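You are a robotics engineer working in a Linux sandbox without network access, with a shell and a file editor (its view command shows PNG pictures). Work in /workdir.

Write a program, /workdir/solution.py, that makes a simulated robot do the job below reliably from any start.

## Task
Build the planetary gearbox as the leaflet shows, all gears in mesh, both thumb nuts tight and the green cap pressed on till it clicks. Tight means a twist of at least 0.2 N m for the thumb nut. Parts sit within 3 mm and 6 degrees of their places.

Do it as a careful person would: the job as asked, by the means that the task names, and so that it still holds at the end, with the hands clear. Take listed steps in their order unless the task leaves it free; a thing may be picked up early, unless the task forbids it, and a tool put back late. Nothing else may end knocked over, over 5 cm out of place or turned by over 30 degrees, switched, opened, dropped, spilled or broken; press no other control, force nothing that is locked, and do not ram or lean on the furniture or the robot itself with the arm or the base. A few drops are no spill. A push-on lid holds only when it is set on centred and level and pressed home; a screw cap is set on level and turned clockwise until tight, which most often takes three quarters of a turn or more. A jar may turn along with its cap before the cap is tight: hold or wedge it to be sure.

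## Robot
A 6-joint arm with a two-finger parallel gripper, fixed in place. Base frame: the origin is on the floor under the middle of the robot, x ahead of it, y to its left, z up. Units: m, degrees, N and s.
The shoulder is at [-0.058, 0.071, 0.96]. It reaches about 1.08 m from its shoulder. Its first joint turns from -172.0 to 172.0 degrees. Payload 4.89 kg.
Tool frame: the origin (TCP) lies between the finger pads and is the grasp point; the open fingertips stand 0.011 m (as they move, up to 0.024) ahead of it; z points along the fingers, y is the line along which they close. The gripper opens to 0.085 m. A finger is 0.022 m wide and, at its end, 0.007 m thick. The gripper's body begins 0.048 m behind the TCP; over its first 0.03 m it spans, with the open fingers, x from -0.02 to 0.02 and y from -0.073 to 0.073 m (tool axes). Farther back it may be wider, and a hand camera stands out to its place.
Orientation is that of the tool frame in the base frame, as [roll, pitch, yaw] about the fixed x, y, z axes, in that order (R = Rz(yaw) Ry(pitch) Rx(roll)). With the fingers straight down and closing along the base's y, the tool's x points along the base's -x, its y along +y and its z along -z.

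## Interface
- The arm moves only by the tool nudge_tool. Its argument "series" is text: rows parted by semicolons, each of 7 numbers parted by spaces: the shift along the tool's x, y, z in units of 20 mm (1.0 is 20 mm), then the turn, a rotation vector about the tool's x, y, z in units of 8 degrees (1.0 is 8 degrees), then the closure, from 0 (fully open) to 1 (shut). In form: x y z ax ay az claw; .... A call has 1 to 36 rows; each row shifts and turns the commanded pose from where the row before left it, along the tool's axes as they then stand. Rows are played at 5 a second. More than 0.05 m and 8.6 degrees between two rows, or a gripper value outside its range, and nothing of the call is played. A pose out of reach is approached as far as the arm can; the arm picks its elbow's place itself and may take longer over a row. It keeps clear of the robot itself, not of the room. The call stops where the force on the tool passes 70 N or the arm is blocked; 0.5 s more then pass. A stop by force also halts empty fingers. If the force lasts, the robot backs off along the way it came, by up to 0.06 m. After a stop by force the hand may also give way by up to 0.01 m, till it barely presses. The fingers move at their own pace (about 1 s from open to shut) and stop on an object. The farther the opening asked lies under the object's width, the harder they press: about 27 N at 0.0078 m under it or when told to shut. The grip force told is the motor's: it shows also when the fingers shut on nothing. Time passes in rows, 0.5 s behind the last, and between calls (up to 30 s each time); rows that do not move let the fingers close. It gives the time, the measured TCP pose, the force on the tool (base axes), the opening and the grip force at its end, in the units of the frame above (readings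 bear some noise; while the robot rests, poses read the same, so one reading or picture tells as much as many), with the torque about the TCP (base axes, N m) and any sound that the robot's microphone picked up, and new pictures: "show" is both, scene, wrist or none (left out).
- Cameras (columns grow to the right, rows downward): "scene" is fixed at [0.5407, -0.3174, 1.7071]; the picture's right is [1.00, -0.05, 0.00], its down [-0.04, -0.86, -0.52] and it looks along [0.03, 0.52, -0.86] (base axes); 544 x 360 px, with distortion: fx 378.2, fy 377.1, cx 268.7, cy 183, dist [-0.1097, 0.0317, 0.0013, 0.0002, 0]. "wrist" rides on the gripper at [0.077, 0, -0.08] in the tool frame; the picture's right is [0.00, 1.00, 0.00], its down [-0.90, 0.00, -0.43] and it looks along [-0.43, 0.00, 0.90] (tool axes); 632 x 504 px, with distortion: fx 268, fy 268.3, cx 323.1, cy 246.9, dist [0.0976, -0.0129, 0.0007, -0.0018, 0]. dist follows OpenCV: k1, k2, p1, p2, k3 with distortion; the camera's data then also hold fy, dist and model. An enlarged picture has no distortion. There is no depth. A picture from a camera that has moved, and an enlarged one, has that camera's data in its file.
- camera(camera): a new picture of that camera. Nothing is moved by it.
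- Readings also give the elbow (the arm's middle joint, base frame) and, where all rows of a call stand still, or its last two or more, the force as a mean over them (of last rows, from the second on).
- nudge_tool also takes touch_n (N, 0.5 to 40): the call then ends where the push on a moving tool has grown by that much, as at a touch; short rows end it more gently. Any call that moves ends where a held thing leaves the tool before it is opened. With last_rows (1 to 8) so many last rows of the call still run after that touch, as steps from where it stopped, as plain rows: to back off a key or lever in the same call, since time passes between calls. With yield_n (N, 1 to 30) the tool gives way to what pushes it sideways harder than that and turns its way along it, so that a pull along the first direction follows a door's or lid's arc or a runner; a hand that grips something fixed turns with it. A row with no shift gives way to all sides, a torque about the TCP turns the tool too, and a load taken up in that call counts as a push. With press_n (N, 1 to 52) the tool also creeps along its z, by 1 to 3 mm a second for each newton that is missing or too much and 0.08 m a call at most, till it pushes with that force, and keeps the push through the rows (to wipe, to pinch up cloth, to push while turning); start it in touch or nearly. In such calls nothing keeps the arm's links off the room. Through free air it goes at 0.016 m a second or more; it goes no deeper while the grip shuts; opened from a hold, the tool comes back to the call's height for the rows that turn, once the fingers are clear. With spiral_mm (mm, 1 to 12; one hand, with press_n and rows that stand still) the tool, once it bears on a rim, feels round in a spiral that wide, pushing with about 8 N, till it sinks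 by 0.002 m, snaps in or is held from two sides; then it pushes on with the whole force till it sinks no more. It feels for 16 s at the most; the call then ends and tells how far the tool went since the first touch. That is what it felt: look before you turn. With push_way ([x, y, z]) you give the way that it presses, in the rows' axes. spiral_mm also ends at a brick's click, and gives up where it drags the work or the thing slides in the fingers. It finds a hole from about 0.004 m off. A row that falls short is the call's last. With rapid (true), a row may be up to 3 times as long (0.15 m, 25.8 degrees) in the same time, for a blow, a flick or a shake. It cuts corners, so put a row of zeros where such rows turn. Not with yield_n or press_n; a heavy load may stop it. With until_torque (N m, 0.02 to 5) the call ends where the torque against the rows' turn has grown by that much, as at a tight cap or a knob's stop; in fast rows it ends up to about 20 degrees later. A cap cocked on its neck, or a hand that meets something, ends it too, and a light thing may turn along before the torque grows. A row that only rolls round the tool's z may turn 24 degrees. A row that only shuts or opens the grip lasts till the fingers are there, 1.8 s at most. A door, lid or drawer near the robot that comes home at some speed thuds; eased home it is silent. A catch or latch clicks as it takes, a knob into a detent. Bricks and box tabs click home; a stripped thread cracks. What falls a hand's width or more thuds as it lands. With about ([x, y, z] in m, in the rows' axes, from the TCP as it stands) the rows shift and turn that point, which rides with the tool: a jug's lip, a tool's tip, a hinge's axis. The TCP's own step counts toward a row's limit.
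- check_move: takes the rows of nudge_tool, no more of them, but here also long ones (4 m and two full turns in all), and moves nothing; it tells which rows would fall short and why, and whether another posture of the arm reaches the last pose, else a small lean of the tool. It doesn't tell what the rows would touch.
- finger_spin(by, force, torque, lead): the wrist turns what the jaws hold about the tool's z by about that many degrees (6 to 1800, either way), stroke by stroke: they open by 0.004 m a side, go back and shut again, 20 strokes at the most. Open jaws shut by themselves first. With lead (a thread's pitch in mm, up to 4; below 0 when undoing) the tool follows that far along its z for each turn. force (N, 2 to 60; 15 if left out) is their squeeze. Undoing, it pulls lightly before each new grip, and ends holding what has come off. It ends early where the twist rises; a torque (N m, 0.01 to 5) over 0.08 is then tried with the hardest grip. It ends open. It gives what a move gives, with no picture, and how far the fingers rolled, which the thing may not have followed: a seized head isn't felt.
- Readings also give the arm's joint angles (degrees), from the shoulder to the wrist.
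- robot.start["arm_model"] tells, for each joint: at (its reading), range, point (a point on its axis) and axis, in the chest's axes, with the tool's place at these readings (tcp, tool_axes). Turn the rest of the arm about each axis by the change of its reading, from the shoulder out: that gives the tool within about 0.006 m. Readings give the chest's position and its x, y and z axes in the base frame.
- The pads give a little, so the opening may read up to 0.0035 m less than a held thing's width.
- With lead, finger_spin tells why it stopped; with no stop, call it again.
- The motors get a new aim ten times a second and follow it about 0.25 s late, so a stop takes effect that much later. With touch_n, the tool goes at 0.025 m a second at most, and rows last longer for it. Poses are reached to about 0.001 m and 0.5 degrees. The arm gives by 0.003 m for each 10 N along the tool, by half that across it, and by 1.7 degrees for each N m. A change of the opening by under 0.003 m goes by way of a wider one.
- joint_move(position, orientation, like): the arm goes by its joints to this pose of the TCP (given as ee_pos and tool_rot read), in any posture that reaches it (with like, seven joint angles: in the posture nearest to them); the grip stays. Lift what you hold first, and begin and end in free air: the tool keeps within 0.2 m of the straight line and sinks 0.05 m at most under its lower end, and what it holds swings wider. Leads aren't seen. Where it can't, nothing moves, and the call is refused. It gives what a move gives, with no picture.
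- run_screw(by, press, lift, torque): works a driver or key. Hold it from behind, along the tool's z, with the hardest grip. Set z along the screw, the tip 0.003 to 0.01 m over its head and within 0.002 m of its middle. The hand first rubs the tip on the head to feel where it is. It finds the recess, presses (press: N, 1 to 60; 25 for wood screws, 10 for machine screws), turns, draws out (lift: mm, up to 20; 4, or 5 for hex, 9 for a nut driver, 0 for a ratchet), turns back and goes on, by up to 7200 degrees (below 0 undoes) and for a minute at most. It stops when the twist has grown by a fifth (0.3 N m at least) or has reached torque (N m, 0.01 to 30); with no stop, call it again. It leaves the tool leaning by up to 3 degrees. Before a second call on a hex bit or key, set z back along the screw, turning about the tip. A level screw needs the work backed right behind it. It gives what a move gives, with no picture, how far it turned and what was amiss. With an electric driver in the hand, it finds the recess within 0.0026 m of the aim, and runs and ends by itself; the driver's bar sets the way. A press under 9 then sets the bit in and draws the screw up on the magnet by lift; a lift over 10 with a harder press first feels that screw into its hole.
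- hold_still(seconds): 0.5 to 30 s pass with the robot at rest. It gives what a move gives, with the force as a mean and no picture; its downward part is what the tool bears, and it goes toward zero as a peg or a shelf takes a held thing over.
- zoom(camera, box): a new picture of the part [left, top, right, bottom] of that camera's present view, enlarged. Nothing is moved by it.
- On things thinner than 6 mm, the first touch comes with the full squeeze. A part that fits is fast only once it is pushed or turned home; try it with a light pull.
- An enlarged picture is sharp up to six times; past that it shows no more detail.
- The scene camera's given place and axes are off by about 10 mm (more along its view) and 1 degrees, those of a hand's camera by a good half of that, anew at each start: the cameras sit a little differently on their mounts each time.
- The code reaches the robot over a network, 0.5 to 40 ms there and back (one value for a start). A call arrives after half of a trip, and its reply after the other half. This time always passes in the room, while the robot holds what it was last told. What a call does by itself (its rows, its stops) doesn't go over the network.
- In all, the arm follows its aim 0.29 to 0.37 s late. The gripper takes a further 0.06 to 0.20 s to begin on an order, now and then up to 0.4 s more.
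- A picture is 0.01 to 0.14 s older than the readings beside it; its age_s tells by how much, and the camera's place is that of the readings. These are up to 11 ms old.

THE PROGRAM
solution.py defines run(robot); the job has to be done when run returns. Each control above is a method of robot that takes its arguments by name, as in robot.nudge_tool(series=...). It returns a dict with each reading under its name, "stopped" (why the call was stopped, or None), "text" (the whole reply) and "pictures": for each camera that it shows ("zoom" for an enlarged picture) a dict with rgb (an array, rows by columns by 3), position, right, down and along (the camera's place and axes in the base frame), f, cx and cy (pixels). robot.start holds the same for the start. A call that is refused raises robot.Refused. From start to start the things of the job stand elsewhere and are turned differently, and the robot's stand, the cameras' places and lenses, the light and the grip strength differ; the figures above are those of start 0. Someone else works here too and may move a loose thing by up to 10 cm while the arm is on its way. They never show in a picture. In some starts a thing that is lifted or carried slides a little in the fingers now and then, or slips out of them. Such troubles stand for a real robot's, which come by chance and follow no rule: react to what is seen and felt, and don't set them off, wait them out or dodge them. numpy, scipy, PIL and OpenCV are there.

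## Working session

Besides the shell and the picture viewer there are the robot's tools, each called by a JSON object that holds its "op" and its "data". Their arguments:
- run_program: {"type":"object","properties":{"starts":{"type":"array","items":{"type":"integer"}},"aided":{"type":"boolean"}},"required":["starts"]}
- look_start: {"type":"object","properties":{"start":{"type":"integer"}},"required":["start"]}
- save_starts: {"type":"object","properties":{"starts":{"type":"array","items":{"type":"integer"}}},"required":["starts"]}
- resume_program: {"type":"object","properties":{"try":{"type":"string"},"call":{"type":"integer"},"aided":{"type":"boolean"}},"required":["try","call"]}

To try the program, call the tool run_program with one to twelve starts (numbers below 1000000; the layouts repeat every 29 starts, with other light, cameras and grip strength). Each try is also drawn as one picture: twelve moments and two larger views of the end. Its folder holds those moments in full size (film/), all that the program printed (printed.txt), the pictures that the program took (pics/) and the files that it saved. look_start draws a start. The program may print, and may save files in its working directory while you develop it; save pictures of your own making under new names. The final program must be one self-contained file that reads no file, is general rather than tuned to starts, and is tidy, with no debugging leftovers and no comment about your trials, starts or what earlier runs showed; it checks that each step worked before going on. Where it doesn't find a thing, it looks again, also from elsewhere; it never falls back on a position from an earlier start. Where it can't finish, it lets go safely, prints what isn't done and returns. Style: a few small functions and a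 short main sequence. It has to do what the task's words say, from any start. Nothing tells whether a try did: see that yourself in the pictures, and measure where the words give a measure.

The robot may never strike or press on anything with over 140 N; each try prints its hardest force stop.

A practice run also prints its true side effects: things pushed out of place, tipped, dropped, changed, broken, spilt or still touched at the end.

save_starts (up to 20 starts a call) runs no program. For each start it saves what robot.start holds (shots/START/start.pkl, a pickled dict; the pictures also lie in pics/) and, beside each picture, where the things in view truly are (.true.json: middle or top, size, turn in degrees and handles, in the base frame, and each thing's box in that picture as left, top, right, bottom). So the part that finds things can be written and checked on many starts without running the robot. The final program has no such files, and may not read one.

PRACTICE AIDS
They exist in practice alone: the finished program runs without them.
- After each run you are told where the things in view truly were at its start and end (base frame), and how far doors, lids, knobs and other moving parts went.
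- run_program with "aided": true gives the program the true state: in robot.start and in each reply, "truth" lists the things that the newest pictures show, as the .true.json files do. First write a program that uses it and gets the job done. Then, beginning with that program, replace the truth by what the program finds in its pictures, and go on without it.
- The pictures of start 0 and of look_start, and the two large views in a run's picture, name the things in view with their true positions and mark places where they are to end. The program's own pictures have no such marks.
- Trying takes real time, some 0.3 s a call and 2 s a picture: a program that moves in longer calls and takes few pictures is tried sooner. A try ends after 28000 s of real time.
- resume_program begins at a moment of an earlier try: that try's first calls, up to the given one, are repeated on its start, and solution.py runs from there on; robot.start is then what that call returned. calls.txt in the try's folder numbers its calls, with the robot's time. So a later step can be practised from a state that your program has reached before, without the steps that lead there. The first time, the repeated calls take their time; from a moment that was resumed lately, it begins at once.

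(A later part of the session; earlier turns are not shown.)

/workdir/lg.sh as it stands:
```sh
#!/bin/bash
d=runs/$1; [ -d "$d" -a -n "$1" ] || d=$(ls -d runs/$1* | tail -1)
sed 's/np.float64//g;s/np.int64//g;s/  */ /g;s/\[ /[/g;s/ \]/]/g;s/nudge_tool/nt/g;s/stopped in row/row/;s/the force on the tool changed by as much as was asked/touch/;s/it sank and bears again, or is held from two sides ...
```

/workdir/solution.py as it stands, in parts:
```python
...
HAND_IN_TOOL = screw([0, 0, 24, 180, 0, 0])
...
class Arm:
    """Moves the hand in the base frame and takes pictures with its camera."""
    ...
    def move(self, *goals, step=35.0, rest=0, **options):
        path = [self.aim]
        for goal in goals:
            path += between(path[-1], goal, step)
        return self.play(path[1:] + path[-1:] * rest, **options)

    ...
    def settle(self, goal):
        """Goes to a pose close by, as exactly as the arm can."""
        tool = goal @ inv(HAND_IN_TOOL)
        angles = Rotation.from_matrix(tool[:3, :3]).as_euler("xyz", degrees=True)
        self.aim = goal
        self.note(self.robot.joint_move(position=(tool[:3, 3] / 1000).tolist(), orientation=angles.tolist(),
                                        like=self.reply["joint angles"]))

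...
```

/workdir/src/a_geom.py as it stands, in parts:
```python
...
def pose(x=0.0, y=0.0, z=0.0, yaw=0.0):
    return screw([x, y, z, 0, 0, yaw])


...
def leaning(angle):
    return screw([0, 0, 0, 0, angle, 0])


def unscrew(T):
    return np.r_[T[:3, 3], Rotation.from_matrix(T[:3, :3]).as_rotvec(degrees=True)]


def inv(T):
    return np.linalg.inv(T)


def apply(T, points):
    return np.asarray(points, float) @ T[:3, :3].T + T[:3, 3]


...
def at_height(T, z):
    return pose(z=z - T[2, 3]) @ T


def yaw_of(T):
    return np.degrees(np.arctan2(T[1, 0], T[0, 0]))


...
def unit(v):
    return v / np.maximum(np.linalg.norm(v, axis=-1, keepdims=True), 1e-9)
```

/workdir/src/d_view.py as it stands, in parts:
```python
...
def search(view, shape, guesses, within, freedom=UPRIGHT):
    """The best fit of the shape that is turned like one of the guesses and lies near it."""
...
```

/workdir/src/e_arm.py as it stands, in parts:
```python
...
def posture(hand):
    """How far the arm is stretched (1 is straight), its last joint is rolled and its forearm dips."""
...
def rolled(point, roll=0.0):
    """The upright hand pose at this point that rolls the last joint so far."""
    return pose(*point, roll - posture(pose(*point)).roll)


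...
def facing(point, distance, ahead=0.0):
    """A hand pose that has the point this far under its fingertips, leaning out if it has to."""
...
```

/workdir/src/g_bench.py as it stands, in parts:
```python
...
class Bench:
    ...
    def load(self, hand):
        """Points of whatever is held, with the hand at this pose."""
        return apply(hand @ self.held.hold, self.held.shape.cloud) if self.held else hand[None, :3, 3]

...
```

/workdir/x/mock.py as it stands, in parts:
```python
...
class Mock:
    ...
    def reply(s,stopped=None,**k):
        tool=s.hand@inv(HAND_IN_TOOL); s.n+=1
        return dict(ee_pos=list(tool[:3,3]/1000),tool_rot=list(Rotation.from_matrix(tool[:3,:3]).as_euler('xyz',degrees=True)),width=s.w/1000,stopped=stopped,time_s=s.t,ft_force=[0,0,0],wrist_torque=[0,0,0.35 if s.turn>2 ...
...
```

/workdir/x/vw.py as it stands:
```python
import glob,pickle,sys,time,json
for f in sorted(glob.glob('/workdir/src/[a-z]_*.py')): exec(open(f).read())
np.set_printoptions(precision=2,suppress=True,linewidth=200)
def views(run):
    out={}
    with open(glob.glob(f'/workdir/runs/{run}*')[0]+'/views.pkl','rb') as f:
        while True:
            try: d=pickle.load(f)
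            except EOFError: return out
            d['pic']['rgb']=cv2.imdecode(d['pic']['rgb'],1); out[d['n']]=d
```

{"op": "run_program", "data": {"starts": [0]}}

```text
start 0: the program ran to its end; ended at 19 s after 26 calls; force stops 0; side effects: none; picture: runs/019_start0/film.png
truly, at the start (base frame, m): gearbox base middle [0.613, 0.273, 0.785], turned -39.0 degrees; planet carrier middle [0.398, 0.587, 0.758], turned -120.0 degrees; short spacer middle [0.742, 0.35, 0.745], turned 7.0 degrees; short spacer middle [0.426, 0.229, 0.745], turned -129.0 degrees; ring gear middle [0.503, 0.477, 0.749], turned -45.0 degrees; planet gear middle [0.545, 0.631, 0.75], turned 22.0 degrees; planet gear middle [0.42, 0.359, 0.754], turned 158.0 degrees; planet gear middle [0.238, 0.366, 0.75], turned -2.0 degrees; sun gear middle [0.243, 0.522, 0.754], turned -86.0 degrees; planet carrier middle [0.793, -0.082, 0.758], turned -49.0 degrees; long spacer middle [0.723, -0.064, 0.753], turned 163.0 degrees; long spacer middle [0.823, 0.291, 0.749], turned 109.0 degrees; ring gear middle [0.817, 0.163, 0.749], turned -45.0 degrees; planet gear middle [0.904, -0.05, 0.75], turned 167.0 degrees; planet gear middle [0.667, 0.019, 0.754], turned -48.0 degrees; planet gear middle [1.031, 0.135, 0.75], turned -63.0 degrees
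truly, at the end (base frame, m): gearbox base middle [0.613, 0.273, 0.785], turned -39.0 degrees; short spacer middle [0.742, 0.35, 0.745], turned 7.0 degrees; short spacer middle [0.426, 0.229, 0.745], turned -129.0 degrees; ring gear middle [0.503, 0.477, 0.749], turned -45.0 degrees; planet gear middle [0.545, 0.631, 0.75], turned 22.0 degrees; planet gear middle [0.42, 0.359, 0.754], turned 158.0 degrees; planet gear middle [0.238, 0.366, 0.75], turned -2.0 degrees; planet carrier middle [0.793, -0.082, 0.758], turned -49.0 degrees; long spacer middle [0.723, -0.064, 0.753], turned 163.0 degrees; long spacer middle [0.823, 0.291, 0.749], turned 109.0 degrees; ring gear middle [0.817, 0.163, 0.749], turned -45.0 degrees; planet gear middle [0.904, -0.05, 0.75], turned 167.0 degrees; planet gear middle [0.667, 0.019, 0.754], turned -48.0 degrees; planet gear middle [1.031, 0.135, 0.75], turned -63.0 degrees; sun gear middle [0.75, -0.013, 0.758], turned 31.0 degrees; hand crank middle [0.473, 0.197, 0.755], turned 67.0 degrees
 52.5, 90.0, 19.1], 'elbow': [0.3656, 0.1218, 1.2269], 'out of reach, approached as far as the arm can': 'row 17 (row 17: joint 3 at its end (1 is at the shoulder); short by 0.031 m and 0.0 degrees)', "joints allow a turn about the tool's z of": [150.0, -190.0], 'chest position': [0.0001, -0.0001, 0.9599], 'chest axes': [[1.0, 0.0, -0.0001], [0.0, 1.0, 0.0], [0.0001, 0.0, 1.0]]} Posture(stretch=np.float64(0.975972257376061), roll=np.float64(-19.095190596260153), dip=np.float64(-507.73470200569363))
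[ 0.394 -0.21   0.301  0.    -0.    -0.   ] time_s: 8.0
ee_pos: [0.7062, 0.3848, 1.2262]
tool_rot: [-180.0, 0.1, -178.6]
ft_force: [0.4, -0.5, -0.2]
mean force: [-0.04, 0.02, -0.14]
wrist_torque: [0.01, -0.01, 0.01]
width: 0.0852
grip_force: 0.0
joint angles: [20.5, 50.7, 0.0, 1.9, 52.7, 90.1, 19.1]
elbow: [0.365, 0.1219, 1.2319]
joints allow
[ 1.109 -4.965 -2.9   -0.3   -0.     0.031]
{'stopped': None, 'text': "time_s: 15.0\nee_pos: [0.1979, 0.1032, 1.1213]\ntool_rot: [179.8, 0.0, 176.4]\nft_force: [-0.2, -0.1, -0.2]\nmean force: [-1.15, 0.03, -0.12]\nwrist_torque: [-0.01, -0.02, 0.0]\nwidth: 0.0852\ngrip_force: 0.1\njoint angles: [-14.8, -55.4, 0.0, 121.0, 65.6, 89.8, -11.2]\nelbow: [-0.2756, 0.0951, 1.2015]\njoints allow a turn about the tool's z of: [180.0, -160.0]\nchest position: [0.0, -0.0001, 0.9599]\nchest axes: [[1.0, 0.0, 0.0], [0.0, 1.0, 0.0], [0.0, 0.0, 1.0]]", 'time_s': 15.0, 'ee_pos': [0.1979, 0.1032, 1.1213], 'tool_rot': [179.8, 0.0, 176.4], 'ft_force': [-0.2, -0.1, -0.2], 'mean force': [-1.15, 0.03, -0.12], 'wrist_torque': [-0.01, -0.02, 0.0], 'width': 0.0852, 'grip_force': 0.1, 'joint angles': [-14.8, -55.4, 0.0, 121.0, 65.6, 89.8, -11.2], 'elbow': [-0.2756, 0.0951, 1.2015], "joints allow a turn about the tool's z of": [180.0, -160.0], 'chest position': [0.0, -0.0001, 0.9599], 'chest axes': [[1.0, 0.0, 0.0], [0.0, 1.0, 0.0], [0.0, 0.0, 1.0]]} Posture(stretch=np.float64(0.48199835347162195), roll=np.float64(11.107368404368495), dip=np.float64(-403.3657724111292))
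[ 2.692 -2.073 -3.4   -0.1    0.1    0.031] time_s: 18.5
ee_pos: [0.5974, 0.1022, 1.1206]
tool_rot: [179.9, 0.1, 176.4]
ft_force: [1.0, -0.2, -0.7]
mean force: [0.89, -0.05, 0.14]
wrist_torque: [0.0, -0.03, 0.02]
width: 0.0852
grip_force: 0.0
joint angles: [-3.5, 5.2, 0.0, 87.8, 93.1, 89.9, 0.2]
elbow: [0.0976, 0.0031, 1.3847]
joints allow a turn about the tool's z of: [170.0, -170.0]
chest position: [0.0, -0.0001, 0.9599]
chest axes: [[1.0, 0.0, 0.0], [0.0, 1.0, 0.0], [0.0, 0.0, 1.0]]
```

```bash
cd /workdir && cut -c1-900 runs/019_start0/printed.txt | head -80
```

```text
{'stopped': None, 'text': 'every row is in reach', 'every row is in reach': ''}
{'stopped': None, 'text': 'would fall short: row 1 (row 1: joint 3 at its end (1 is at the shoulder); short by 0.118 m and 0.0 degrees; no clear posture reaches the last pose from here)', 'would fall short': 'row 1 (row 1: joint 3 at its end (1 is at the shoulder); short by 0.118 m and 0.0 degrees; no clear posture reaches the last pose from here)'}
745 0 IN would fall short: row 1, 2 (row 1: the arm would meet the robot's body; short by 0.424 m and 11.0 degrees; no clear posture reaches the last pose from here; it does with the tool turned by [-15.0, 3.0, 0.0] degrees about the base axes)
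745 90 IN would fall short: row 1, 2 (row 1: the arm would meet the robot's body; short by 0.424 m and 79.0 degrees; no clear posture reaches the last pose from here; it does with the tool turned by [-3.0, -15.0, 0.0] degrees about the base axes)
745 -90 IN would fall short: row 1, 2 (row 1: the arm would meet the robot's body; short by 0.425 m and 100.0 degrees; no clear posture reaches the last pose from here; it does with the tool turned by [3.0, 15.0, 0.0] degrees about the base axes)
745 150 IN would fall short: row 1, 2 (row 1: the arm would meet the robot's body; short by 0.425 m and 139.0 degrees; no clear posture reaches the last pose from here; it does with the tool turned by [11.0, -10.0, 0.0] degrees about the base axes)
745 0 OUT would fall short: row 2 (row 2: joint 3 at its end (1 is at the shoulder); short by 0.111 m and 0.0 degrees; no clear posture reaches the last pose from here)
745 30 OUT every row is in reach
870 0 IN would fall short: row 1, 2 (row 1: the arm would meet the robot's body; short by 0.308 m and 11.0 degrees; another posture of the arm reaches the last pose)
870 90 IN would fall short: row 1, 2 (row 1: the arm would meet the robot's body; short by 0.308 m and 79.0 degrees; another posture of the arm reaches the last pose)
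870 -90 IN would fall short: row 1, 2 (row 1: the arm would meet the robot's body; short by 0.308 m and 100.0 degrees; another posture of the arm reaches the last pose)
870 150 IN would fall short: row 1, 2 (row 1: the arm would meet the robot's body; short by 0.308 m and 139.0 degrees; another posture of the arm reaches the last pose)
870 0 OUT would fall short: row 2 (row 2: joint 3 at its end (1 is at the shoulder); short by 0.127 m and 0.0 degrees; no clear posture reaches the last pose from here)
870 30 OUT every row is in reach
1100 0 IN would fall short: row 1, 2 (row 1: the arm would meet the robot's body; short by 0.138 m and 11.0 degrees; another posture of the arm reaches the last pose)
1100 90 IN would fall short: row 1, 2 (row 1: the arm would meet the robot's body; short by 0.138 m and 79.0 degrees; another posture of the arm reaches the last pose)
1100 -90 IN would fall short: row 1, 2 (row 1: the arm would meet the robot's body; short by 0.138 m and 100.0 degrees; another posture of the arm reaches the last pose)
1100 150 IN would fall short: row 1, 2 (row 1: the arm would meet the robot's body; short by 0.138 m and 139.0 degrees; another posture of the arm reaches the last pose)
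1100 0 OUT would fall short: row 2 (row 2: joint 3 at its end (1 is at the shoulder); short by 0.217 m and 0.0 degrees; no clear posture reaches the last pose from here)
1100 30 OUT would fall short: row 2 (row 2: joint 3 at its end (1 is at the shoulder); short by 0.063 m and 0.0 degrees; no clear posture reaches the last pose from here)
{'stopped': None, 'text': "time_s: 6.7\nee_pos: [0.7066, 0.3846, 1.2259]\ntool_rot: [-180.0, 0.1, -178.6]\nft_force: [-0.5, -0.4, -0.3]\nwrist_torque: [0.03, 0.02, -0.03]\nwidth: 0.0852\ngrip_force: 0.1\njoint angles: [20.5, 50.8, 0.0, 1.6, 52.5, 90.0, 19.1]\nelbow: [0.3656, 0.1218, 1.2269]\nout of reach, approached as far as the arm can: row 17 (row 17: joint 3 at its end (1 is at the shoulder); short by 0.031 m and 0.0 degrees)\njoints allow a turn about the tool's z of: [150.0, -190.0]\nchest position: [0.0001, -0.0001, 0.9599]\nchest axes: [[1.0, 0.0, -0.0001], [0.0, 1.0, 0.0], [0.0001, 0.0, 1.0]]", 'time_s': 6.7, 'ee_pos': [0.7066, 0.3846, 1.2259], 'tool_rot': [-180.0, 0.1, -178.6], 'ft_force': [-0.5, -0.4, -0.3], 'wrist_torque': [0.03, 0.02, -0.03], 'width': 0.0852, 'grip_force': 0.1, 'joint angles': [20.5, 50.8, 0.0, 1.6, 52.5, 90.0, 19.1], 'elbow': [0.3656, 0.1218, 1.2269], 'out 
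[ 0.394 -0.21   0.301  0.    -0.    -0.   ] time_s: 8.0
ee_pos: [0.7062, 0.3848, 1.2262]
tool_rot: [-180.0, 0.1, -178.6]
ft_force: [0.4, -0.5, -0.2]
mean force: [-0.04, 0.02, -0.14]
wrist_torque: [0.01, -0.01, 0.01]
width: 0.0852
grip_force: 0.0
joint angles: [20.5, 50.7, 0.0, 1.9, 52.7, 90.1, 19.1]
elbow: [0.365, 0.1219, 1.2319]
joints allow
[ 1.109 -4.965 -2.9   -0.3   -0.     0.031]
{'stopped': None, 'text': "time_s: 15.0\nee_pos: [0.1979, 0.1032, 1.1213]\ntool_rot: [179.8, 0.0, 176.4]\nft_force: [-0.2, -0.1, -0.2]\nmean force: [-1.15, 0.03, -0.12]\nwrist_torque: [-0.01, -0.02, 0.0]\nwidth: 0.0852\ngrip_force: 0.1\njoint angles: [-14.8, -55.4, 0.0, 121.0, 65.6, 89.8, -11.2]\nelbow: [-0.2756, 0.0951, 1.2015]\njoints allow a turn about the tool's z of: [180.0, -160.0]\nchest position: [0.0, -0.0001, 0.9599]\nchest axes: [[1.0, 0.0, 0.0], [0.0, 1.0, 0.0], [0.0, 0.0, 1.0]]", 'time_s': 15.0, 'ee_pos': [0.1979, 0.1032, 1.1213], 'tool_rot': [179.8, 0.0, 176.4], 'ft_force': [-0.2, -0.1, -0.2], 'mean force': [-1.15, 0.03, -0.12], 'wrist_torque': [-0.01, -0.02, 0.0], 'width': 0.0852, 'grip_force': 0.1, 'joint angles': [-14.8, -55.4, 0.0, 121.0, 65.6, 89.8, -11.2], 'elbow': [-0.2756, 0.0951, 1.2015], "joints allow a turn about the tool's z of": [180.0, -160.0], 'chest position
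[ 2.692 -2.073 -3.4   -0.1    0.1    0.031] time_s: 18.5
ee_pos: [0.5974, 0.1022, 1.1206]
tool_rot: [179.9, 0.1, 176.4]
ft_force: [1.0, -0.2, -0.7]
mean force: [0.89, -0.05, 0.14]
wrist_torque: [0.0, -0.03, 0.02]
width: 0.0852
grip_force: 0.0
joint angles: [-3.5, 5.2, 0.0, 87.8, 93.1, 89.9, 0.2]
elbow: [0.0976, 0.0031, 1.3847]
joints allow a turn about the tool's z of: [170.0, -170.0]
chest position: [0.0, -0.0001, 0.9599]
chest axes: [[1.0, 0.0, 0.0], [0.0, 1.0, 0.0], [0.0, 0.0, 1.0]]
```

```bash
cd /workdir && cat > x/holds.py <<'E'
import sys,re,glob,collections,numpy as np
np.set_printoptions(precision=2,suppress=True,linewidth=200)
num=lambda s:[float(x) for x in re.findall(r'-?\d+\.?\d*',s)]
D=collections.defaultdict(list)
for f in sorted(sum([glob.glob(f'/workdir/runs/{a}*/log.txt') for a in sys.argv[1:]],[])):
    for l in open(f):
        if not l.startswith('['): continue
        head,b=l.split(']',1); b=b.strip()
        if b.startswith('=== step'): m=re.search(r"\('([a-z ]+)'",b); step=m and m[1]
        if b.startswith('hold'): D[step].append(num(b)[:8])
for k,v in D.items():
    v=np.array(v); lev=v[:,0]-v[:,2]*77/100
    print(k,len(v)); print('  x  ',v[:,0][:16]); print('  z  ',v[:,2][:16]); print('  lev',lev[:16]); print('  y  ',v[:,1][:16]); print('  tilt',np.hypot(v[:,3],v[:,4])[:16].round(1))
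E
python3 x/holds.py 018
```

```text
carrier 10
  x   [ 0.25 -0.   -0.3   0.19 -0.19  0.18  0.12 -0.02 -0.03  0.07]
  z   [ 0.04 -0.45 -0.13 -0.37 -0.21  0.07 -0.06 -0.12  0.11 -0.06]
  lev [ 0.22  0.35 -0.2   0.47 -0.03  0.13  0.17  0.07 -0.11  0.12]
  y   [-0.05  0.13 -0.11  0.   -0.28 -0.31 -0.24 -0.39  0.02  0.03]
  tilt [0.3 0.6 0.4 0.1 0.5 0.2 0.2 0.1 0.4 0.2]
short spacer 10
  x   [-0.28  0.44 -0.08  0.41 -0.37  0.37  0.06 -0.05 -0.43 -0.35]
  z   [-0.15  0.33 -0.86  0.11 -0.54  0.56  0.49 -0.75 -0.41 -0.82]
  lev [-0.16  0.19  0.58  0.33  0.05 -0.06 -0.32  0.53 -0.11  0.28]
  y   [ 0.05 -0.02 -0.2  -0.05 -0.23 -0.26 -0.39 -0.43 -0.06 -0.  ]
  tilt [0.  0.7 0.3 0.4 0.1 0.2 0.2 0.1 0.1 0.4]
ring 9
  x   [-0.18 -0.15  0.02 -0.18  0.07 -0.    0.15 -0.    0.25]
  z   [ 0.13 -0.04  0.09 -0.02 -0.08  0.28  0.16  0.12 -0.08]
  lev [-0.28 -0.12 -0.05 -0.16  0.13 -0.22  0.03 -0.09  0.31]
  y   [-0.33 -0.23 -0.14  0.   -0.2  -0.42 -0.31 -0.28 -0.03]
  tilt [0.1 0.2 0.5 0.2 0.2 0.2 0.3 0.5 0.5]
planet 29
  x   [-0.12 -0.07  0.08  0.05 -0.08  0.08  0.07 -0.37 -0.28 -0.2  -0.01 -0.44 -0.07 -0.37 -0.34 -0.28]
  z   [-0.1  -0.09  0.54 -0.54 -0.59  0.21  0.15 -0.09 -0.62 -0.82  0.2  -0.32  0.32 -0.78 -0.74  0.01]
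  lev [-0.04 -0.   -0.34  0.47  0.37 -0.08 -0.05 -0.3   0.2   0.43 -0.16 -0.19 -0.32  0.23  0.23 -0.29]
  y   [-0.08  0.36 -0.17  0.32 -0.28  0.31 -0.14 -0.35 -0.13 -0.21  0.34 -0.24 -0.15 -0.22 -0.19 -0.55]
  tilt [0.5 0.8 0.8 1.  1.  0.9 0.1 0.7 0.1 0.5 1.4 0.1 0.6 0.3 0.1 1. ]
sun 9
  x   [ 0.04 -0.03 -0.09  0.    0.16 -0.37  0.02 -0.07 -0.14]
  z   [-0.12  0.02 -0.35 -0.21 -0.25 -0.17  0.18 -0.26 -0.27]
  lev [ 0.13 -0.05  0.18  0.16  0.35 -0.24 -0.12  0.13  0.07]
  y   [-0.02  0.22 -0.12 -0.55 -0.31  0.07 -0.47 -0.15 -0.12]
  tilt [0.3 0.6 0.3 0.9 0.3 1.1 0.4 0.2 0.4]
long spacer 8
  x   [-0.26 -0.63 -0.1  -0.35 -0.43 -0.02 -0.45  0.12]
  z   [-0.21 -0.22 -0.02 -0.18  0.   -0.08  0.05  0.47]
  lev [-0.1  -0.46 -0.08 -0.21 -0.43  0.04 -0.49 -0.24]
  y   [ 0.08  0.09 -0.22 -0.46 -0.51 -0.47  0.02 -0.02]
  tilt [0.  0.1 0.1 1.4 0.3 0.1 0.3 0.5]
nut 8
  x   [-0.25 -2.74 -1.43 -0.65 -1.69 -3.49 -1.19 -1.64]
  z   [-0.49 -2.4  -2.17 -0.69 -1.89 -3.16 -1.95 -2.93]
  lev [ 0.13 -0.89  0.24 -0.12 -0.23 -1.06  0.31  0.62]
  y   [ 0.09  0.64 -0.17 -0.28 -0.47  0.12  0.23 -0.03]
  tilt [0.6 3.1 0.7 0.5 1.9 3.9 1.7 1.6]
crank 4
  x   [ 0.98 -0.12  0.08  0.12]
  z   [ 0.76 -0.59 -0.58  0.44]
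  lev [ 0.39  0.33  0.53 -0.22]
  y   [ 0.01 -0.1  -0.46  0.03]
  tilt [1.4 0.3 0.4 0.4]
cap 4
  x   [-0.51  0.14  0.12 -0.19]
  z   [-0.49  0.63 -0.48  0.04]
  lev [-0.13 -0.35  0.49 -0.22]
  y   [ 0.04 -0.16 -0.42  0.03]
  tilt [1.6 2.1 1.6 1.5]
```

```bash
cd /workdir && ./lg.sh 018_start2 | sed -n 13,62p | cut -c1-170
```

```text
[111.3 c49] examine carrier [371.13 547.65 742.] 0:0.72/166 91:0.14/-155 106:0.16/-187 174:0.79/133
[111.3 c49] grips 12 [19. 33. 29. 27. 30. 33. 42. 35. 60. 34. 41. 44.]
[115.5 c51] second look [-0.06 0.16 -0.1 0. 0. -0.01] 0.75 grip [24.25 -14. 1.5 0. 0. 150.] tilt 0.0 z 4.66
[121.2 c54] gripped 18.2 41.9 [0.3, 0.6, 1.0] err [0.59 -0.31 -0.26 -0.2 -0. 0.27]
[125.6 c56] hold [-0.19 -0.28 -0.21] [0.14 -0.43 0.16] 0.7 18.2
[125.6 c57] base there 0.63
[130.8 c59] entry err [0.09 0.31 -0.15 0. -0. 0.25] [-0.6, -0.5, 0.7] roll 25.05
[133.2 c60] lowered [0.11 0.17 0.05 0. -0. 0.25] [-0.2, 0.4, -0.5] 18.2
[137.8 c64] base [0.2 0.02 0. 0. 0. -0.03] 0.68
[137.8 c65] seen carrier [-0.14 -0.34 -0.41 -0.01 0.16 -0.01] 0.78
[139.0 c66] === step 1 ('short spacer', 0, 12) real 288.29 cpu 41.99
[141.5 c68] examine short spacer [498.25 167.86 742.] 0:0.94/77 91:0.41/-6
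[141.5 c68] grips 22 [9. 10. 13. 15. 18. 19. 18. 23. 15. 23. 17. 20. 21. 18.]
[144.3 c70] second look [-0.01 0.21 0.51 0. 0. 0.] 0.94 grip [0. 0. 2. 0. 0. 180.] tilt 0.0 z 1.1
[148.8 c73] gripped 17.5 41.7 [0.4, -0.2, 0.3] err [-0.21 0.15 0.2 -0.2 0. -0.]
[152.4 c75] hold [-0.37 -0.23 -0.54] [-0.11 0.06 -0.] 0.91 17.5
[152.4 c76] base there 0.57
[155.9 c78] entry err [-0.48 -0.33 0.56 0.2 0. -0.01] [-0.2, -0.5, 0.1] roll -70.56
[155.9 c79] ! nt row 3: sank None [-0.1, -0.2, 0.9]
[162.4 c79] pressed [-0.2 0.13 0.46 0. 0. -0.01] [-0.1, -0.2, 0.9] [-0.01, -0.01, 0.03] 16.8
[167.0 c83] base [-0.52 -0.15 0. 0. 0. -0.06] 0.72
[167.0 c84] seen short spacer [0. -0.31 -0.14 0.2 -0.45 -0.] 0.94
[168.2 c85] === step 2 ('short spacer', 180, 12) real 349.19 cpu 43.54
[171.6 c87] examine short spacer [272.94 243.36 742.] 0:0.94/76 87:0.41/-6
[171.6 c87] grips 52 [15. 21. 20. 26. 22. 28. 24. 33. 26. 35. 30. 35. 36. 31.]
[174.6 c89] second look [0.06 0. -0.66 0. 0. -0.] 0.93 grip [0. 0. 2. -0. -0. -150.] tilt 0.0 z -0.03
[179.3 c92] gripped 17.3 41.8 [-0.8, -1.1, 0.4] err [0.3 -0.12 0.93 0.2 -0. -0.1]
[183.6 c94] hold [0.37 -0.26 0.56] [-0.09 0.2 -0.] 0.93 17.3
[183.6 c95] base there 0.72
[187.1 c97] entry err [-0.15 0.36 0.12 -0.2 0.1 -0.15] [0.3, -0.6, -0.6] roll -58.18
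[187.1 c98] ! nt row 3: sank None [1.0, 0.6, 0.4]
[196.4 c98] pressed [0.15 0.67 0.62 -0.8 0.4 -0.15] [1.0, 0.6, 0.4] [-0.02, 0.0, -0.02] 17.3
[201.2 c102] base [0.5 0.23 0. 0. 0. -0.16] 0.78
[201.2 c103] seen short spacer [0.74 -0.14 -0.18 0.16 -0.08 0.] 0.92
[202.3 c104] === step 3 ('ring', 0, 23) real 420.04 cpu 45.16
[205.2 c106] examine ring [781.05 127.62 742.] 0:0.84/161
[205.2 c106] grips 21 [25. 23. 32. 61. 38. 31. 46. 30. 56. 40. 35. 38. 66. 47.]
[211.5 c108] second look [-0.03 0.06 0.06 0. 0. 0.03] 0.82 grip [70. 0. 1.5 0. 0. 180.] tilt 0.0 z 4.32
[216.1 c111] gripped 19.9 41.8 [-0.3, 0.4, 0.4] err [0.07 -0.17 -0.12 -0.1 -0. 0.02]
[219.3 c113] hold [-0.18 0. -0.02] [0.17 0.07 0.11] 0.95 19.9
[219.3 c114] base there 0.63
[222.7 c116] entry err [0.57 0.23 0.41 0.1 0.1 -0.09] [-0.7, -0.3, -0.3] roll 109.1
[222.7 c117] ! nt row 3: sank None [-0.7, -0.5, 1.2]
[231.0 c117] pressed [0.14 -1.56 0.51 0.4 0.1 0.51] [-0.7, -0.5, 1.2] [0.03, 0.01, 0.0] 19.9
[235.4 c121] base [-0.54 0.27 0. 0. 0. 0.43] 0.7
[235.4 c122] seen ring [0.28 0.5 0.01 -0.05 0.28 -0.38] 0.82
[235.4 c123] seen carrier [-0.13 0.01 -0.67 -0.08 0.14 -0.14] 0.72
[236.9 c124] === step 4 ('planet', 90, 24) real 503.1 cpu 46.99
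[241.6 c126] examine planet [423.15 178.38 742.] 0:0.86/219 90:0.19/-92 128:0.23/-123 179:0.76/144
[241.6 c126] grips 1 [0.]
```

```bash
cd /workdir && cat > /tmp/n.py <<'E'
exec(open('/workdir/x/vw.py').read())
import re,os
ims=[]
for run in ('018_start1','018_start2','018_start3'):
    V=views(run)
    for f in sorted(glob.glob(f'/workdir/runs/{run}/o*hold_nut.jpg')):
        n=int(os.path.basename(f)[1:5]); ims.append(V[n]['pic']['rgb'][60:460,110:520,::-1])
cv2.imwrite('/workdir/v/n.png',np.vstack([np.hstack(ims[:3]),np.hstack(ims[3:6])]))
E
python3 /tmp/n.py
```

```text
(no output)
```

View /workdir/v/n.png

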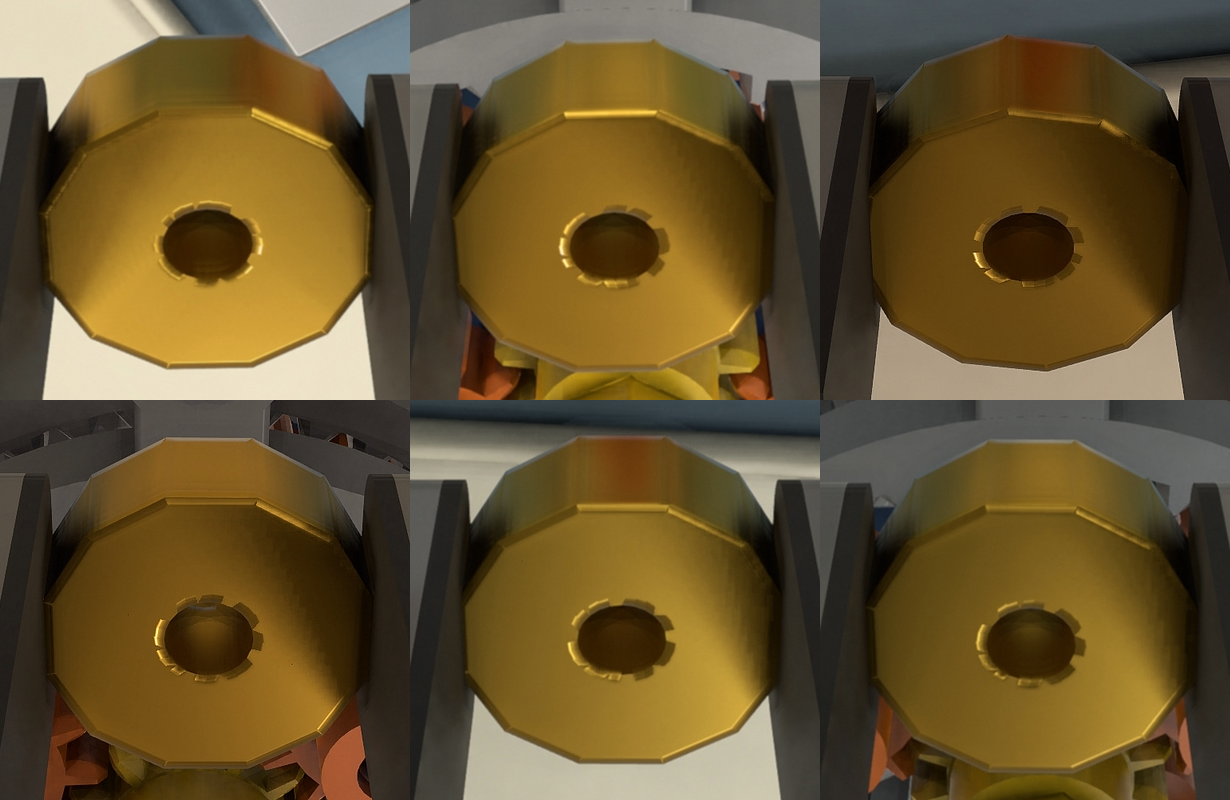

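```bash
cd /workdir && cat > /tmp/r.py <<'E'
exec(open('/workdir/x/vw.py').read())
ARM_LENGTH=817.
for s in range(20):
    things={}
    for f in glob.glob(f'/workdir/shots/{s}/pics/*.true.json'):
        d=json.load(open(f)); d=d if isinstance(d,list) else d.get('things',d)
        for t in d:
            p=t.get('middle') or t.get('top'); things[t['name'],tuple(p)]=1
    out=[]
    for n,p in things:
        p=np.array(p)*1000
        if n=='gearbox base':
            u=unit(np.r_[p[:2]-[60,0],0]); b=(round(np.hypot(*p[:2])),round(posture(rolled(np.r_[p[:2],870]+70*u)).stretch,2)); continue
        for lean in range(0,60,2):
            if posture(rolled([*p[:2],745])@leaning(lean)).stretch<0.99: break
        if lean: out.append((n,lean))
    rs=[np.hypot(p[0]-.06,p[1]) for n,p in things]
    print(s,len(things),'base',b,'rmin',round(min(rs),3),out)
E
python3 /tmp/r.py | sed 's/np.float64//g'; ./lg.sh 018_start4 | cut -c1-200 | head -40
```

```text
[42.7 c30] calibration [-2.64 -0.35 -9.93 0.27 -0.3 -0.15] [410.16 212.28 740.12 0. 0. 159.1] [0.72 0.62 0.72 0.67 0.79 0.72 0.72 0.76 0.72 0.71 0.72 0.65]
[100.7 c46] carrier 0.72[262 595 742] 0.67[905 144 741]
[100.7 c46] short spacer 0.94[407 36 742] 0.87[225 464 742]
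[100.7 c46] long spacer 0.92[496 84 742] 0.86[681 -88 741] 0.61[624 213 742]
[100.7 c46] ring 0.88[359 488 743] 0.87[675 164 744]
[100.7 c46] planet 0.64[109 345 741] 0.64[485 372 740] 0.62[539 30 741] 0.60[579 352 741] 0.60[653 -23 742] 0.58[475 -20 741]
[100.7 c46] sun 0.58[208 416 741] 0.57[578 132 741]
[100.7 c46] nut 0.87[776 -118 741] 0.79[123 499 741]
[100.7 c46] crank 0.74[251 309 742]
[100.7 c46] cap 0.91[827 183 742]
[100.7 c46] spots 554 [[292.0, 376.0], [296.0, 375.0], [616.0, 61.0], [634.0, 57.0]]
[107.3 c47] === step 0 ('carrier', 0, 16) real 214.66 cpu 42.14
[110.8 c49] examine carrier [261.9 595.17 742.12] 0:0.00/0 90:0.00/0 106:0.00/0 180:0.00/0
[114.5 c51] known carrier 0.67[905 144 741]
[126.6 c53] examine carrier [905.38 144.02 742.12] 0:0.00/0 90:0.00/0 106:0.00/0 180:0.00/0
[129.4 c55] known carrier
[190.2 c71] known carrier 0.71[261 596 741]
[200.2 c73] examine carrier [261.25 595.56 742.12] 0:0.00/0 90:0.00/0 106:0.00/0 180:0.00/0
[203.9 c75] known carrier 0.00[894 145 742]
[216.1 c77] examine carrier [893.98 144.62 742.12] 0:0.00/0 90:0.00/0 106:0.00/0 180:0.00/0
[216.1 c77] known carrier
[266.5 c93] known carrier 0.79[904 143 741]
[276.0 c95] FAILED Traceback (most recent call last):
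 File "solution.py", line 1393, in run
 if k<UPTO: fit(bench,STEPS[k])
 ~~~^^^^^^^^^^^^^^^^
 File "solution.py", line 1304, in fit
 part, views = locate(bench, name)
 ~~~~~~^^^^^^^^^^^^^
 File "solution.py", line 918, in locate
 views = examine(bench, part)
 File "solution.py", line 891, in examine
 fits = [search(views[0], shape, resting_poses(shape, tilt, side, place), 16, LYING if tilt else STANDING)
 ~~~~~~^^^^^^^^^^^^^^^^^^^^^^^^^^^^^^^^^^^^^^^^^^^^^^^^^^^^^^^^^^^^^^^^^^^^^^^^^^^^^^^^^^^^^^^^^^^
 File "solution.py", line 390, in search
 field = edge_field(cv2.resize(view.rgb, None, fx=shrink, fy=shrink, interpolation=cv2.INTER_AREA))
 ~~~~~~~~~~^^^^^^^^^^^^^^^^^^^^^^^^^^^^^^^^^^^^^^^^^^^^^^^^^^^^^^^^^^^^^^^^^^^^
cv2.error: OpenCV(4.12.0) /io/opencv/modules/imgproc/src/resize.cpp:4211: error: (-215:Assertion failed) inv_scale_x > 0 in function 'resize'

Traceback (most recent call last):
  File "/tmp/r.py", line 8, in <module>
    p=t.get('middle') or t.get('top'); things[t['name'],tuple(p)]=1
                                                        ~~~~~^^^
TypeError: 'NoneType' object is not iterable
```

```bash
cd /workdir && head -c 500 shots/0/pics/000_scene.true.json; echo; sed -i "s/p=t.get('middle') or t.get('top');/p=t.get('center') or t.get('centre') or t.get('position') or [v for k,v in t.items() if 'mid' in k or 'top' in k][0];/" /tmp/r.py; python3 /tmp/r.py | sed 's/np.float64//g'
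```

```text
{"time_s": 0.0, "things": [{"name": "gearbox base", "centre": [0.613, 0.273, 0.785], "size": [0.176, 0.116, 0.091], "yaw": -39.0, "tilt": 0, "foot_top_z": [0.74, 0.831], "box": [241, 154, 311, 210]}, {"name": "planet carrier", "centre": [0.398, 0.587, 0.758], "size": [0.07, 0.063, 0.028], "yaw": -120.0, "tilt": 0, "foot_top_z": [0.744, 0.772], "box": [194, 93, 215, 111]}, {"name": "short spacer", "centre": [0.742, 0.35, 0.745], "size": [0.018, 0.018, 0.011], "yaw": 7.0, "tilt": 0, "foot_top_z": 
0 16 base (671, (0.73)) rmin 0.407 [('planet gear', 16)]
1 16 base (774, (0.86)) rmin 0.44 [('planet carrier', 14)]
2 16 base (643, (0.7)) rmin 0.324 []
3 16 base (636, (0.69)) rmin 0.352 []
4 16 base (462, (0.49)) rmin 0.348 []
5 16 base (722, (0.8)) rmin 0.457 []
6 16 base (665, (0.73)) rmin 0.407 []
7 16 base (750, (0.83)) rmin 0.493 [('planet carrier', 28)]
8 16 base (714, (0.79)) rmin 0.463 []
9 16 base (701, (0.77)) rmin 0.387 [('planet carrier', 20)]
10 16 base (659, (0.72)) rmin 0.334 [('planet carrier', 2)]
11 16 base (700, (0.77)) rmin 0.364 []
12 16 base (641, (0.7)) rmin 0.421 []
13 16 base (657, (0.71)) rmin 0.409 []
14 16 base (788, (0.87)) rmin 0.476 [('planet carrier', 14)]
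15 16 base (689, (0.75)) rmin 0.448 [('planet gear', 32)]
16 16 base (740, (0.82)) rmin 0.442 []
17 16 base (608, (0.66)) rmin 0.288 []
18 16 base (611, (0.66)) rmin 0.303 []
19 16 base (726, (0.8)) rmin 0.389 [('planet carrier', 20)]
```

```bash
cd /workdir && cat > /tmp/r.py <<'E'
exec(open('/workdir/x/vw.py').read())
V=views('018_start4'); st=pickle.load(open('/workdir/runs/018_start4/state0.pkl','rb'))
foot = pose(*st['foot'][:3, 3], yaw_of(st['foot']))
foot = foot @ pose((inv(foot) @ st['base'])[0, 3])
tiles = (140, 120), (420, 120), (420, 360), (140, 360), (-140, 360), (-420, 360), (-420, 120), (-140, 120)
for n,(a,o) in zip(range(32,47,2),tiles):
    g=at_height(facing(apply(foot,[a,-o,0]),360),1100); h=V[n]['hand']
    print(n,unscrew(g).round(),np.round(posture(g),2),'|',unscrew(h).round(),np.round(posture(h),2))
E
python3 /tmp/r.py; sed -n 29,48p runs/018_start4/calls.txt | tr '\n' ';'
```

```text
32 [ 623.  252. 1100.   -0.   -0. -168.] [   0.77    0.   -406.  ] | [ 623.  251. 1101.    0.   -0. -168.] [   0.77   -0.01 -406.72]
34 [ 840.   75. 1100.    0.    0.  176.] [   0.94    0.   -406.  ] | [ 838.   73. 1101.   -0.    0.  176.] [   0.94    0.04 -406.95]
36 [ 688. -111. 1100.    0.    0.  158.] [   0.79    0.   -406.  ] | [ 687. -113. 1102.    0.    0.  158.] [   0.79    0.22 -407.77]
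38 [ 471.   66. 1100.    0.    0.  170.] [   0.6    0.  -406. ] | [ 473.   63. 1099.   -0.   -0.  170.] [   0.6     0.64 -405.13]
40 [ 254.  242. 1100.   -0.   -0. -154.] [   0.53   -0.   -406.  ] | [ 253.  241. 1100.   -0.   -0. -154.] [   0.53    0.1  -405.97]
42 [  37.  419. 1100.   -0.   -0. -105.] [   0.6   -0.  -406. ] | [ 234.  257. 1100.   -0.   -0. -150.] [   0.53   -0.45 -405.88]
44 [ 189.  605. 1100.   -0.   -0. -114.] [   0.77    0.   -406.  ] | [ 473.  284. 1101.   -0.    0. -159.] [   0.67    2.   -407.18]
46 [ 406.  428. 1100.   -0.   -0. -143.] [   0.71   -0.   -406.  ] | [ 506.    6. 1100.   -0.    0.  173.] [   0.62    9.29 -405.9 ]
29 42.7 s nudge_tool;30 42.7 s zoom;31 48.5 s nudge_tool;32 48.5 s zoom;33 56.6 s nudge_tool;34 56.6 s zoom;35 64.1 s nudge_tool;36 64.2 s zoom;37 71.2 s nudge_tool;38 71.2 s zoom;39 78.8 s nudge_tool;40 78.8 s zoom;41 84.3 s nudge_tool;42 84.3 s zoom;43 92.0 s nudge_tool;44 92.0 s zoom;45 100.7 s nudge_tool;46 100.7 s zoom;47 107.3 s nudge_tool;48 110.8 s nudge_tool;
```

```bash
cd /workdir && cat src/[a-e]_*.py > solution.py && cat >> solution.py <<'E'
np.set_printoptions(precision=3,suppress=True,linewidth=200)
def rows_to(arm,*goals):
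    rows=[];a=arm.aim
    for g in goals:
        step = unscrew(HAND_IN_TOOL @ inv(a) @ g @ inv(HAND_IN_TOOL)); a=g
        rows.append(" ".join(f"{v:.5f}" for v in (*step[:3] / 20, *step[3:] / 8,0)))
    return ";".join(rows)
def odd(arm): return [l for l in arm.reply['text'].split('\n') if 'short' in l or 'joint angles' in l or 'elbow' in l], arm.hand[:3,3].round()
def run(robot):
    out=open('out.txt','w')
    def P(*a): print(*a,file=out,flush=True)
    arm=Arm(robot)
    arm.move(at_height(arm.aim,1100),rolled([471,66,1100]),rolled([254,242,1100]),rest=2); P(odd(arm))
    P(robot.check_move(series=rows_to(arm,rolled([37,419,1100])))['text'])
    arm.move(arm.aim,rolled([37,419,1100]),rest=2); P(odd(arm)); arm.aim=arm.hand
    for az in (0,45,80,-45,-80):
      u=np.array([np.cos(np.radians(az)),np.sin(np.radians(az)),0])
      arm.settle(rolled(u*500+[60,0,1150]))
      for z in (745,870,1100):
        for roll in (0,90,-90):
            res=[]
            for r in (400,350,310,280,250,220,190):
                t=robot.check_move(series=rows_to(arm,rolled(u*450+[60,0,z],roll),rolled(u*r+[60,0,z],roll)))['text']
                res.append('.' if 'every' in t else 'X')
                if 'every' not in t and res.count('X')==1: first=t
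            P(az,z,roll,''.join(res),first[:130] if 'X' in res else '')
E
```

```text
(no output)
```

{"op": "run_program", "data": {"starts": [4]}}

```text
start 4: the program ran to its end; ended at 21 s after 323 calls; force stops 0; side effects: none; picture: runs/020_start4/film.png
truly, at the start (base frame, m): gearbox base middle [0.41, 0.212, 0.785], turned 159.0 degrees; planet carrier middle [0.268, 0.599, 0.758], turned -45.0 degrees; short spacer middle [0.407, 0.036, 0.745], turned -127.0 degrees; short spacer middle [0.225, 0.463, 0.749], turned -43.0 degrees; ring gear middle [0.36, 0.488, 0.749], turned -45.0 degrees; planet gear middle [0.58, 0.353, 0.75], turned 129.0 degrees; planet gear middle [0.486, 0.373, 0.75], turned -98.0 degrees; planet gear middle [0.109, 0.345, 0.75], turned 153.0 degrees; sun gear middle [0.208, 0.416, 0.758], turned -104.0 degrees; planet carrier middle [0.902, 0.151, 0.754], turned 31.0 degrees; long spacer middle [0.496, 0.085, 0.753], turned -86.0 degrees; long spacer middle [0.679, -0.088, 0.753], turned 125.0 degrees; ring gear middle [0.675, 0.163, 0.749], turned -45.0 degrees; planet gear middle [0.654, -0.022, 0.754], turned -107.0 degrees; planet gear middle [0.476, -0.02, 0.75], turned 163.0 degrees; planet gear middle [0.539, 0.031, 0.754], turned -38.0 degrees
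truly, at the end (base frame, m): gearbox base middle [0.41, 0.212, 0.785], turned 159.0 degrees; planet carrier middle [0.268, 0.599, 0.758], turned -45.0 degrees; short spacer middle [0.407, 0.036, 0.745], turned -127.0 degrees; short spacer middle [0.225, 0.463, 0.749], turned -43.0 degrees; ring gear middle [0.36, 0.488, 0.749], turned -45.0 degrees; planet gear middle [0.58, 0.353, 0.75], turned 129.0 degrees; planet gear middle [0.486, 0.373, 0.75], turned -98.0 degrees; planet gear middle [0.109, 0.345, 0.75], turned 153.0 degrees; sun gear middle [0.208, 0.416, 0.758], turned -104.0 degrees; planet carrier middle [0.902, 0.151, 0.754], turned 31.0 degrees; long spacer middle [0.496, 0.085, 0.753], turned -86.0 degrees; long spacer middle [0.679, -0.088, 0.753], turned 125.0 degrees; ring gear middle [0.675, 0.163, 0.749], turned -45.0 degrees; planet gear middle [0.654, -0.022, 0.754], turned -107.0 degrees; planet gear middle [0.476, -0.02, 0.75], turned 163.0 degrees; planet gear middle [0.539, 0.031, 0.754], turned -38.0 degrees
```

```bash
cd /workdir && cut -c1-420 runs/020_start4/out.txt
```

```text
(['joint angles: [25.3, -30.3, 0.0, 114.6, 84.2, 90.0, -0.4]', 'elbow: [-0.1368, -0.0871, 1.3277]'], array([ 251.,  239., 1100.]))
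would fall short: row 1 (row 1: the arm would meet the robot's body; short by 0.255 m and 45.0 degrees; another posture of the arm reaches the last pose)
(['joint angles: [30.2, -29.8, 0.0, 114.3, 84.4, 90.1, 0.5]', 'elbow: [-0.1247, -0.0992, 1.3318]', "out of reach, approached as far as the arm can: row 2 (row 2: the arm would meet the robot's body; short by 0.008 m and 1.0 degrees)"], array([ 233.,  256., 1100.]))
0 745 0 ....XXX would fall short: row 2 (row 2: the arm would meet the robot's body; short by 0.023 m and 2.0 degrees; no clear posture reaches th
0 745 90 ....XXX would fall short: row 2 (row 2: the arm would meet the robot's body; short by 0.025 m and 2.0 degrees; no clear posture reaches th
0 745 -90 ....XXX would fall short: row 2 (row 2: the arm would meet the robot's body; short by 0.025 m and 2.0 degrees; no clear posture reaches th
0 870 0 ......X would fall short: row 2 (row 2: the arm would meet the robot's body; short by 0.031 m and 3.0 degrees; no clear posture reaches th
0 870 90 ......X would fall short: row 2 (row 2: the arm would meet the robot's body; short by 0.022 m and 2.0 degrees; no clear posture reaches th
0 870 -90 ......X would fall short: row 2 (row 2: the arm would meet the robot's body; short by 0.022 m and 2.0 degrees; no clear posture reaches th
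0 1100 0 ....... 
0 1100 90 ....... 
0 1100 -90 ....... 
45 745 0 ....XXX would fall short: row 2 (row 2: the arm would meet the robot's body; short by 0.023 m and 2.0 degrees; no clear posture reaches th
45 745 90 ....XXX would fall short: row 2 (row 2: the arm would meet the robot's body; short by 0.026 m and 2.0 degrees; no clear posture reaches th
45 745 -90 ....XXX would fall short: row 2 (row 2: the arm would meet the robot's body; short by 0.026 m and 2.0 degrees; no clear posture reaches th
45 870 0 ......X would fall short: row 2 (row 2: the arm would meet the robot's body; short by 0.03 m and 3.0 degrees; no clear posture reaches the
45 870 90 ......X would fall short: row 2 (row 2: the arm would meet the robot's body; short by 0.024 m and 2.0 degrees; no clear posture reaches th
45 870 -90 ......X would fall short: row 2 (row 2: the arm would meet the robot's body; short by 0.024 m and 2.0 degrees; no clear posture reaches th
45 1100 0 ....... 
45 1100 90 ....... 
45 1100 -90 ....... 
80 745 0 ....XXX would fall short: row 2 (row 2: the arm would meet the robot's body; short by 0.023 m and 2.0 degrees; no clear posture reaches th
80 745 90 ....XXX would fall short: row 2 (row 2: the arm would meet the robot's body; short by 0.024 m and 2.0 degrees; no clear posture reaches th
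80 745 -90 ....XXX would fall short: row 2 (row 2: the arm would meet the robot's body; short by 0.024 m and 2.0 degrees; no clear posture reaches th
80 870 0 ..XXXXX would fall short: row 2 (row 2: the arm would meet the robot's body; short by 0.016 m and 1.0 degrees; no clear posture reaches th
80 870 90 ..XXXXX would fall short: row 2 (row 2: the arm would meet the robot's body; short by 0.018 m and 1.0 degrees; no clear posture reaches th
80 870 -90 ..XXXXX would fall short: row 2 (row 2: the arm would meet the robot's body; short by 0.018 m and 1.0 degrees; no clear posture reaches th
80 1100 0 .XXXXXX would fall short: row 2 (row 2: the arm would meet the robot's body; short by 0.049 m and 3.0 degrees; no clear posture reaches th
80 1100 90 .XXXXXX would fall short: row 2 (row 2: the arm would meet the robot's body; short by 0.05 m and 3.0 degrees; another posture of the arm r
80 1100 -90 .XXXXXX would fall short: row 2 (row 2: the arm would meet the robot's body; short by 0.05 m and 3.0 degrees; no clear posture reaches the
-45 745 0 ....XXX would fall short: row 2 (row 2: the arm would meet the robot's body; short by 0.023 m and 2.0 degrees; no clear posture reaches th
-45 745 90 ....XXX would fall short: row 2 (row 2: the arm would meet the robot's body; short by 0.023 m and 2.0 degrees; no clear posture reaches th
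-45 745 -90 ....XXX would fall short: row 2 (row 2: the arm would meet the robot's body; short by 0.023 m and 2.0 degrees; no clear posture reaches th
-45 870 0 ......X would fall short: row 2 (row 2: the arm would meet the robot's body; short by 0.031 m and 3.0 degrees; no clear posture reaches th
-45 870 90 ......X would fall short: row 2 (row 2: the arm would meet the robot's body; short by 0.02 m and 2.0 degrees; no clear posture reaches the
-45 870 -90 ......X would fall short: row 2 (row 2: the arm would meet the robot's body; short by 0.02 m and 2.0 degrees; no clear posture reaches the
-45 1100 0 ....... 
-45 1100 90 ....... 
-45 1100 -90 ....... 
-80 745 0 ....XXX would fall short: row 2 (row 2: the arm would meet the robot's body; short by 0.025 m and 2.0 degrees; no clear posture reaches th
-80 745 90 ....XXX would fall short: row 2 (row 2: the arm would meet the robot's body; short by 0.029 m and 2.0 degrees; no clear posture reaches th
-80 745 -90 ....XXX would fall short: row 2 (row 2: the arm would meet the robot's body; short by 0.029 m and 2.0 degrees; no clear posture reaches th
-80 870 0 ......X would fall short: row 2 (row 2: the arm would meet the robot's body; short by 0.031 m and 3.0 degrees; no clear posture reaches th
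-80 870 90 ......X would fall short: row 2 (row 2: the arm would meet the robot's body; short by 0.018 m and 2.0 degrees; no clear posture reaches th
-80 870 -90 ......X would fall short: row 2 (row 2: the arm would meet the robot's body; short by 0.018 m and 2.0 degrees; no clear posture reaches th
-80 1100 0 ....... 
-80 1100 90 ....... 
-80 1100 -90 ....... 
```

```bash
cd /workdir && ls runs/020_start4/film | head -20; python3 -c "
import cv2
im=cv2.imread('runs/020_start4/film.png');print(im.shape);h,w=im.shape[:2];cv2.imwrite('v/f.png',cv2.resize(im,None,fx=0.6,fy=0.6,interpolation=cv2.INTER_AREA))"
```

```text
00_0s.png
01_0s.png
02_6s.png
03_6s.png
04_6s.png
05_11s.png
06_11s.png
07_18s.png
08_18s.png
09_18s.png
10_21s.png
11_21s.png
(1000, 1280, 3)
```

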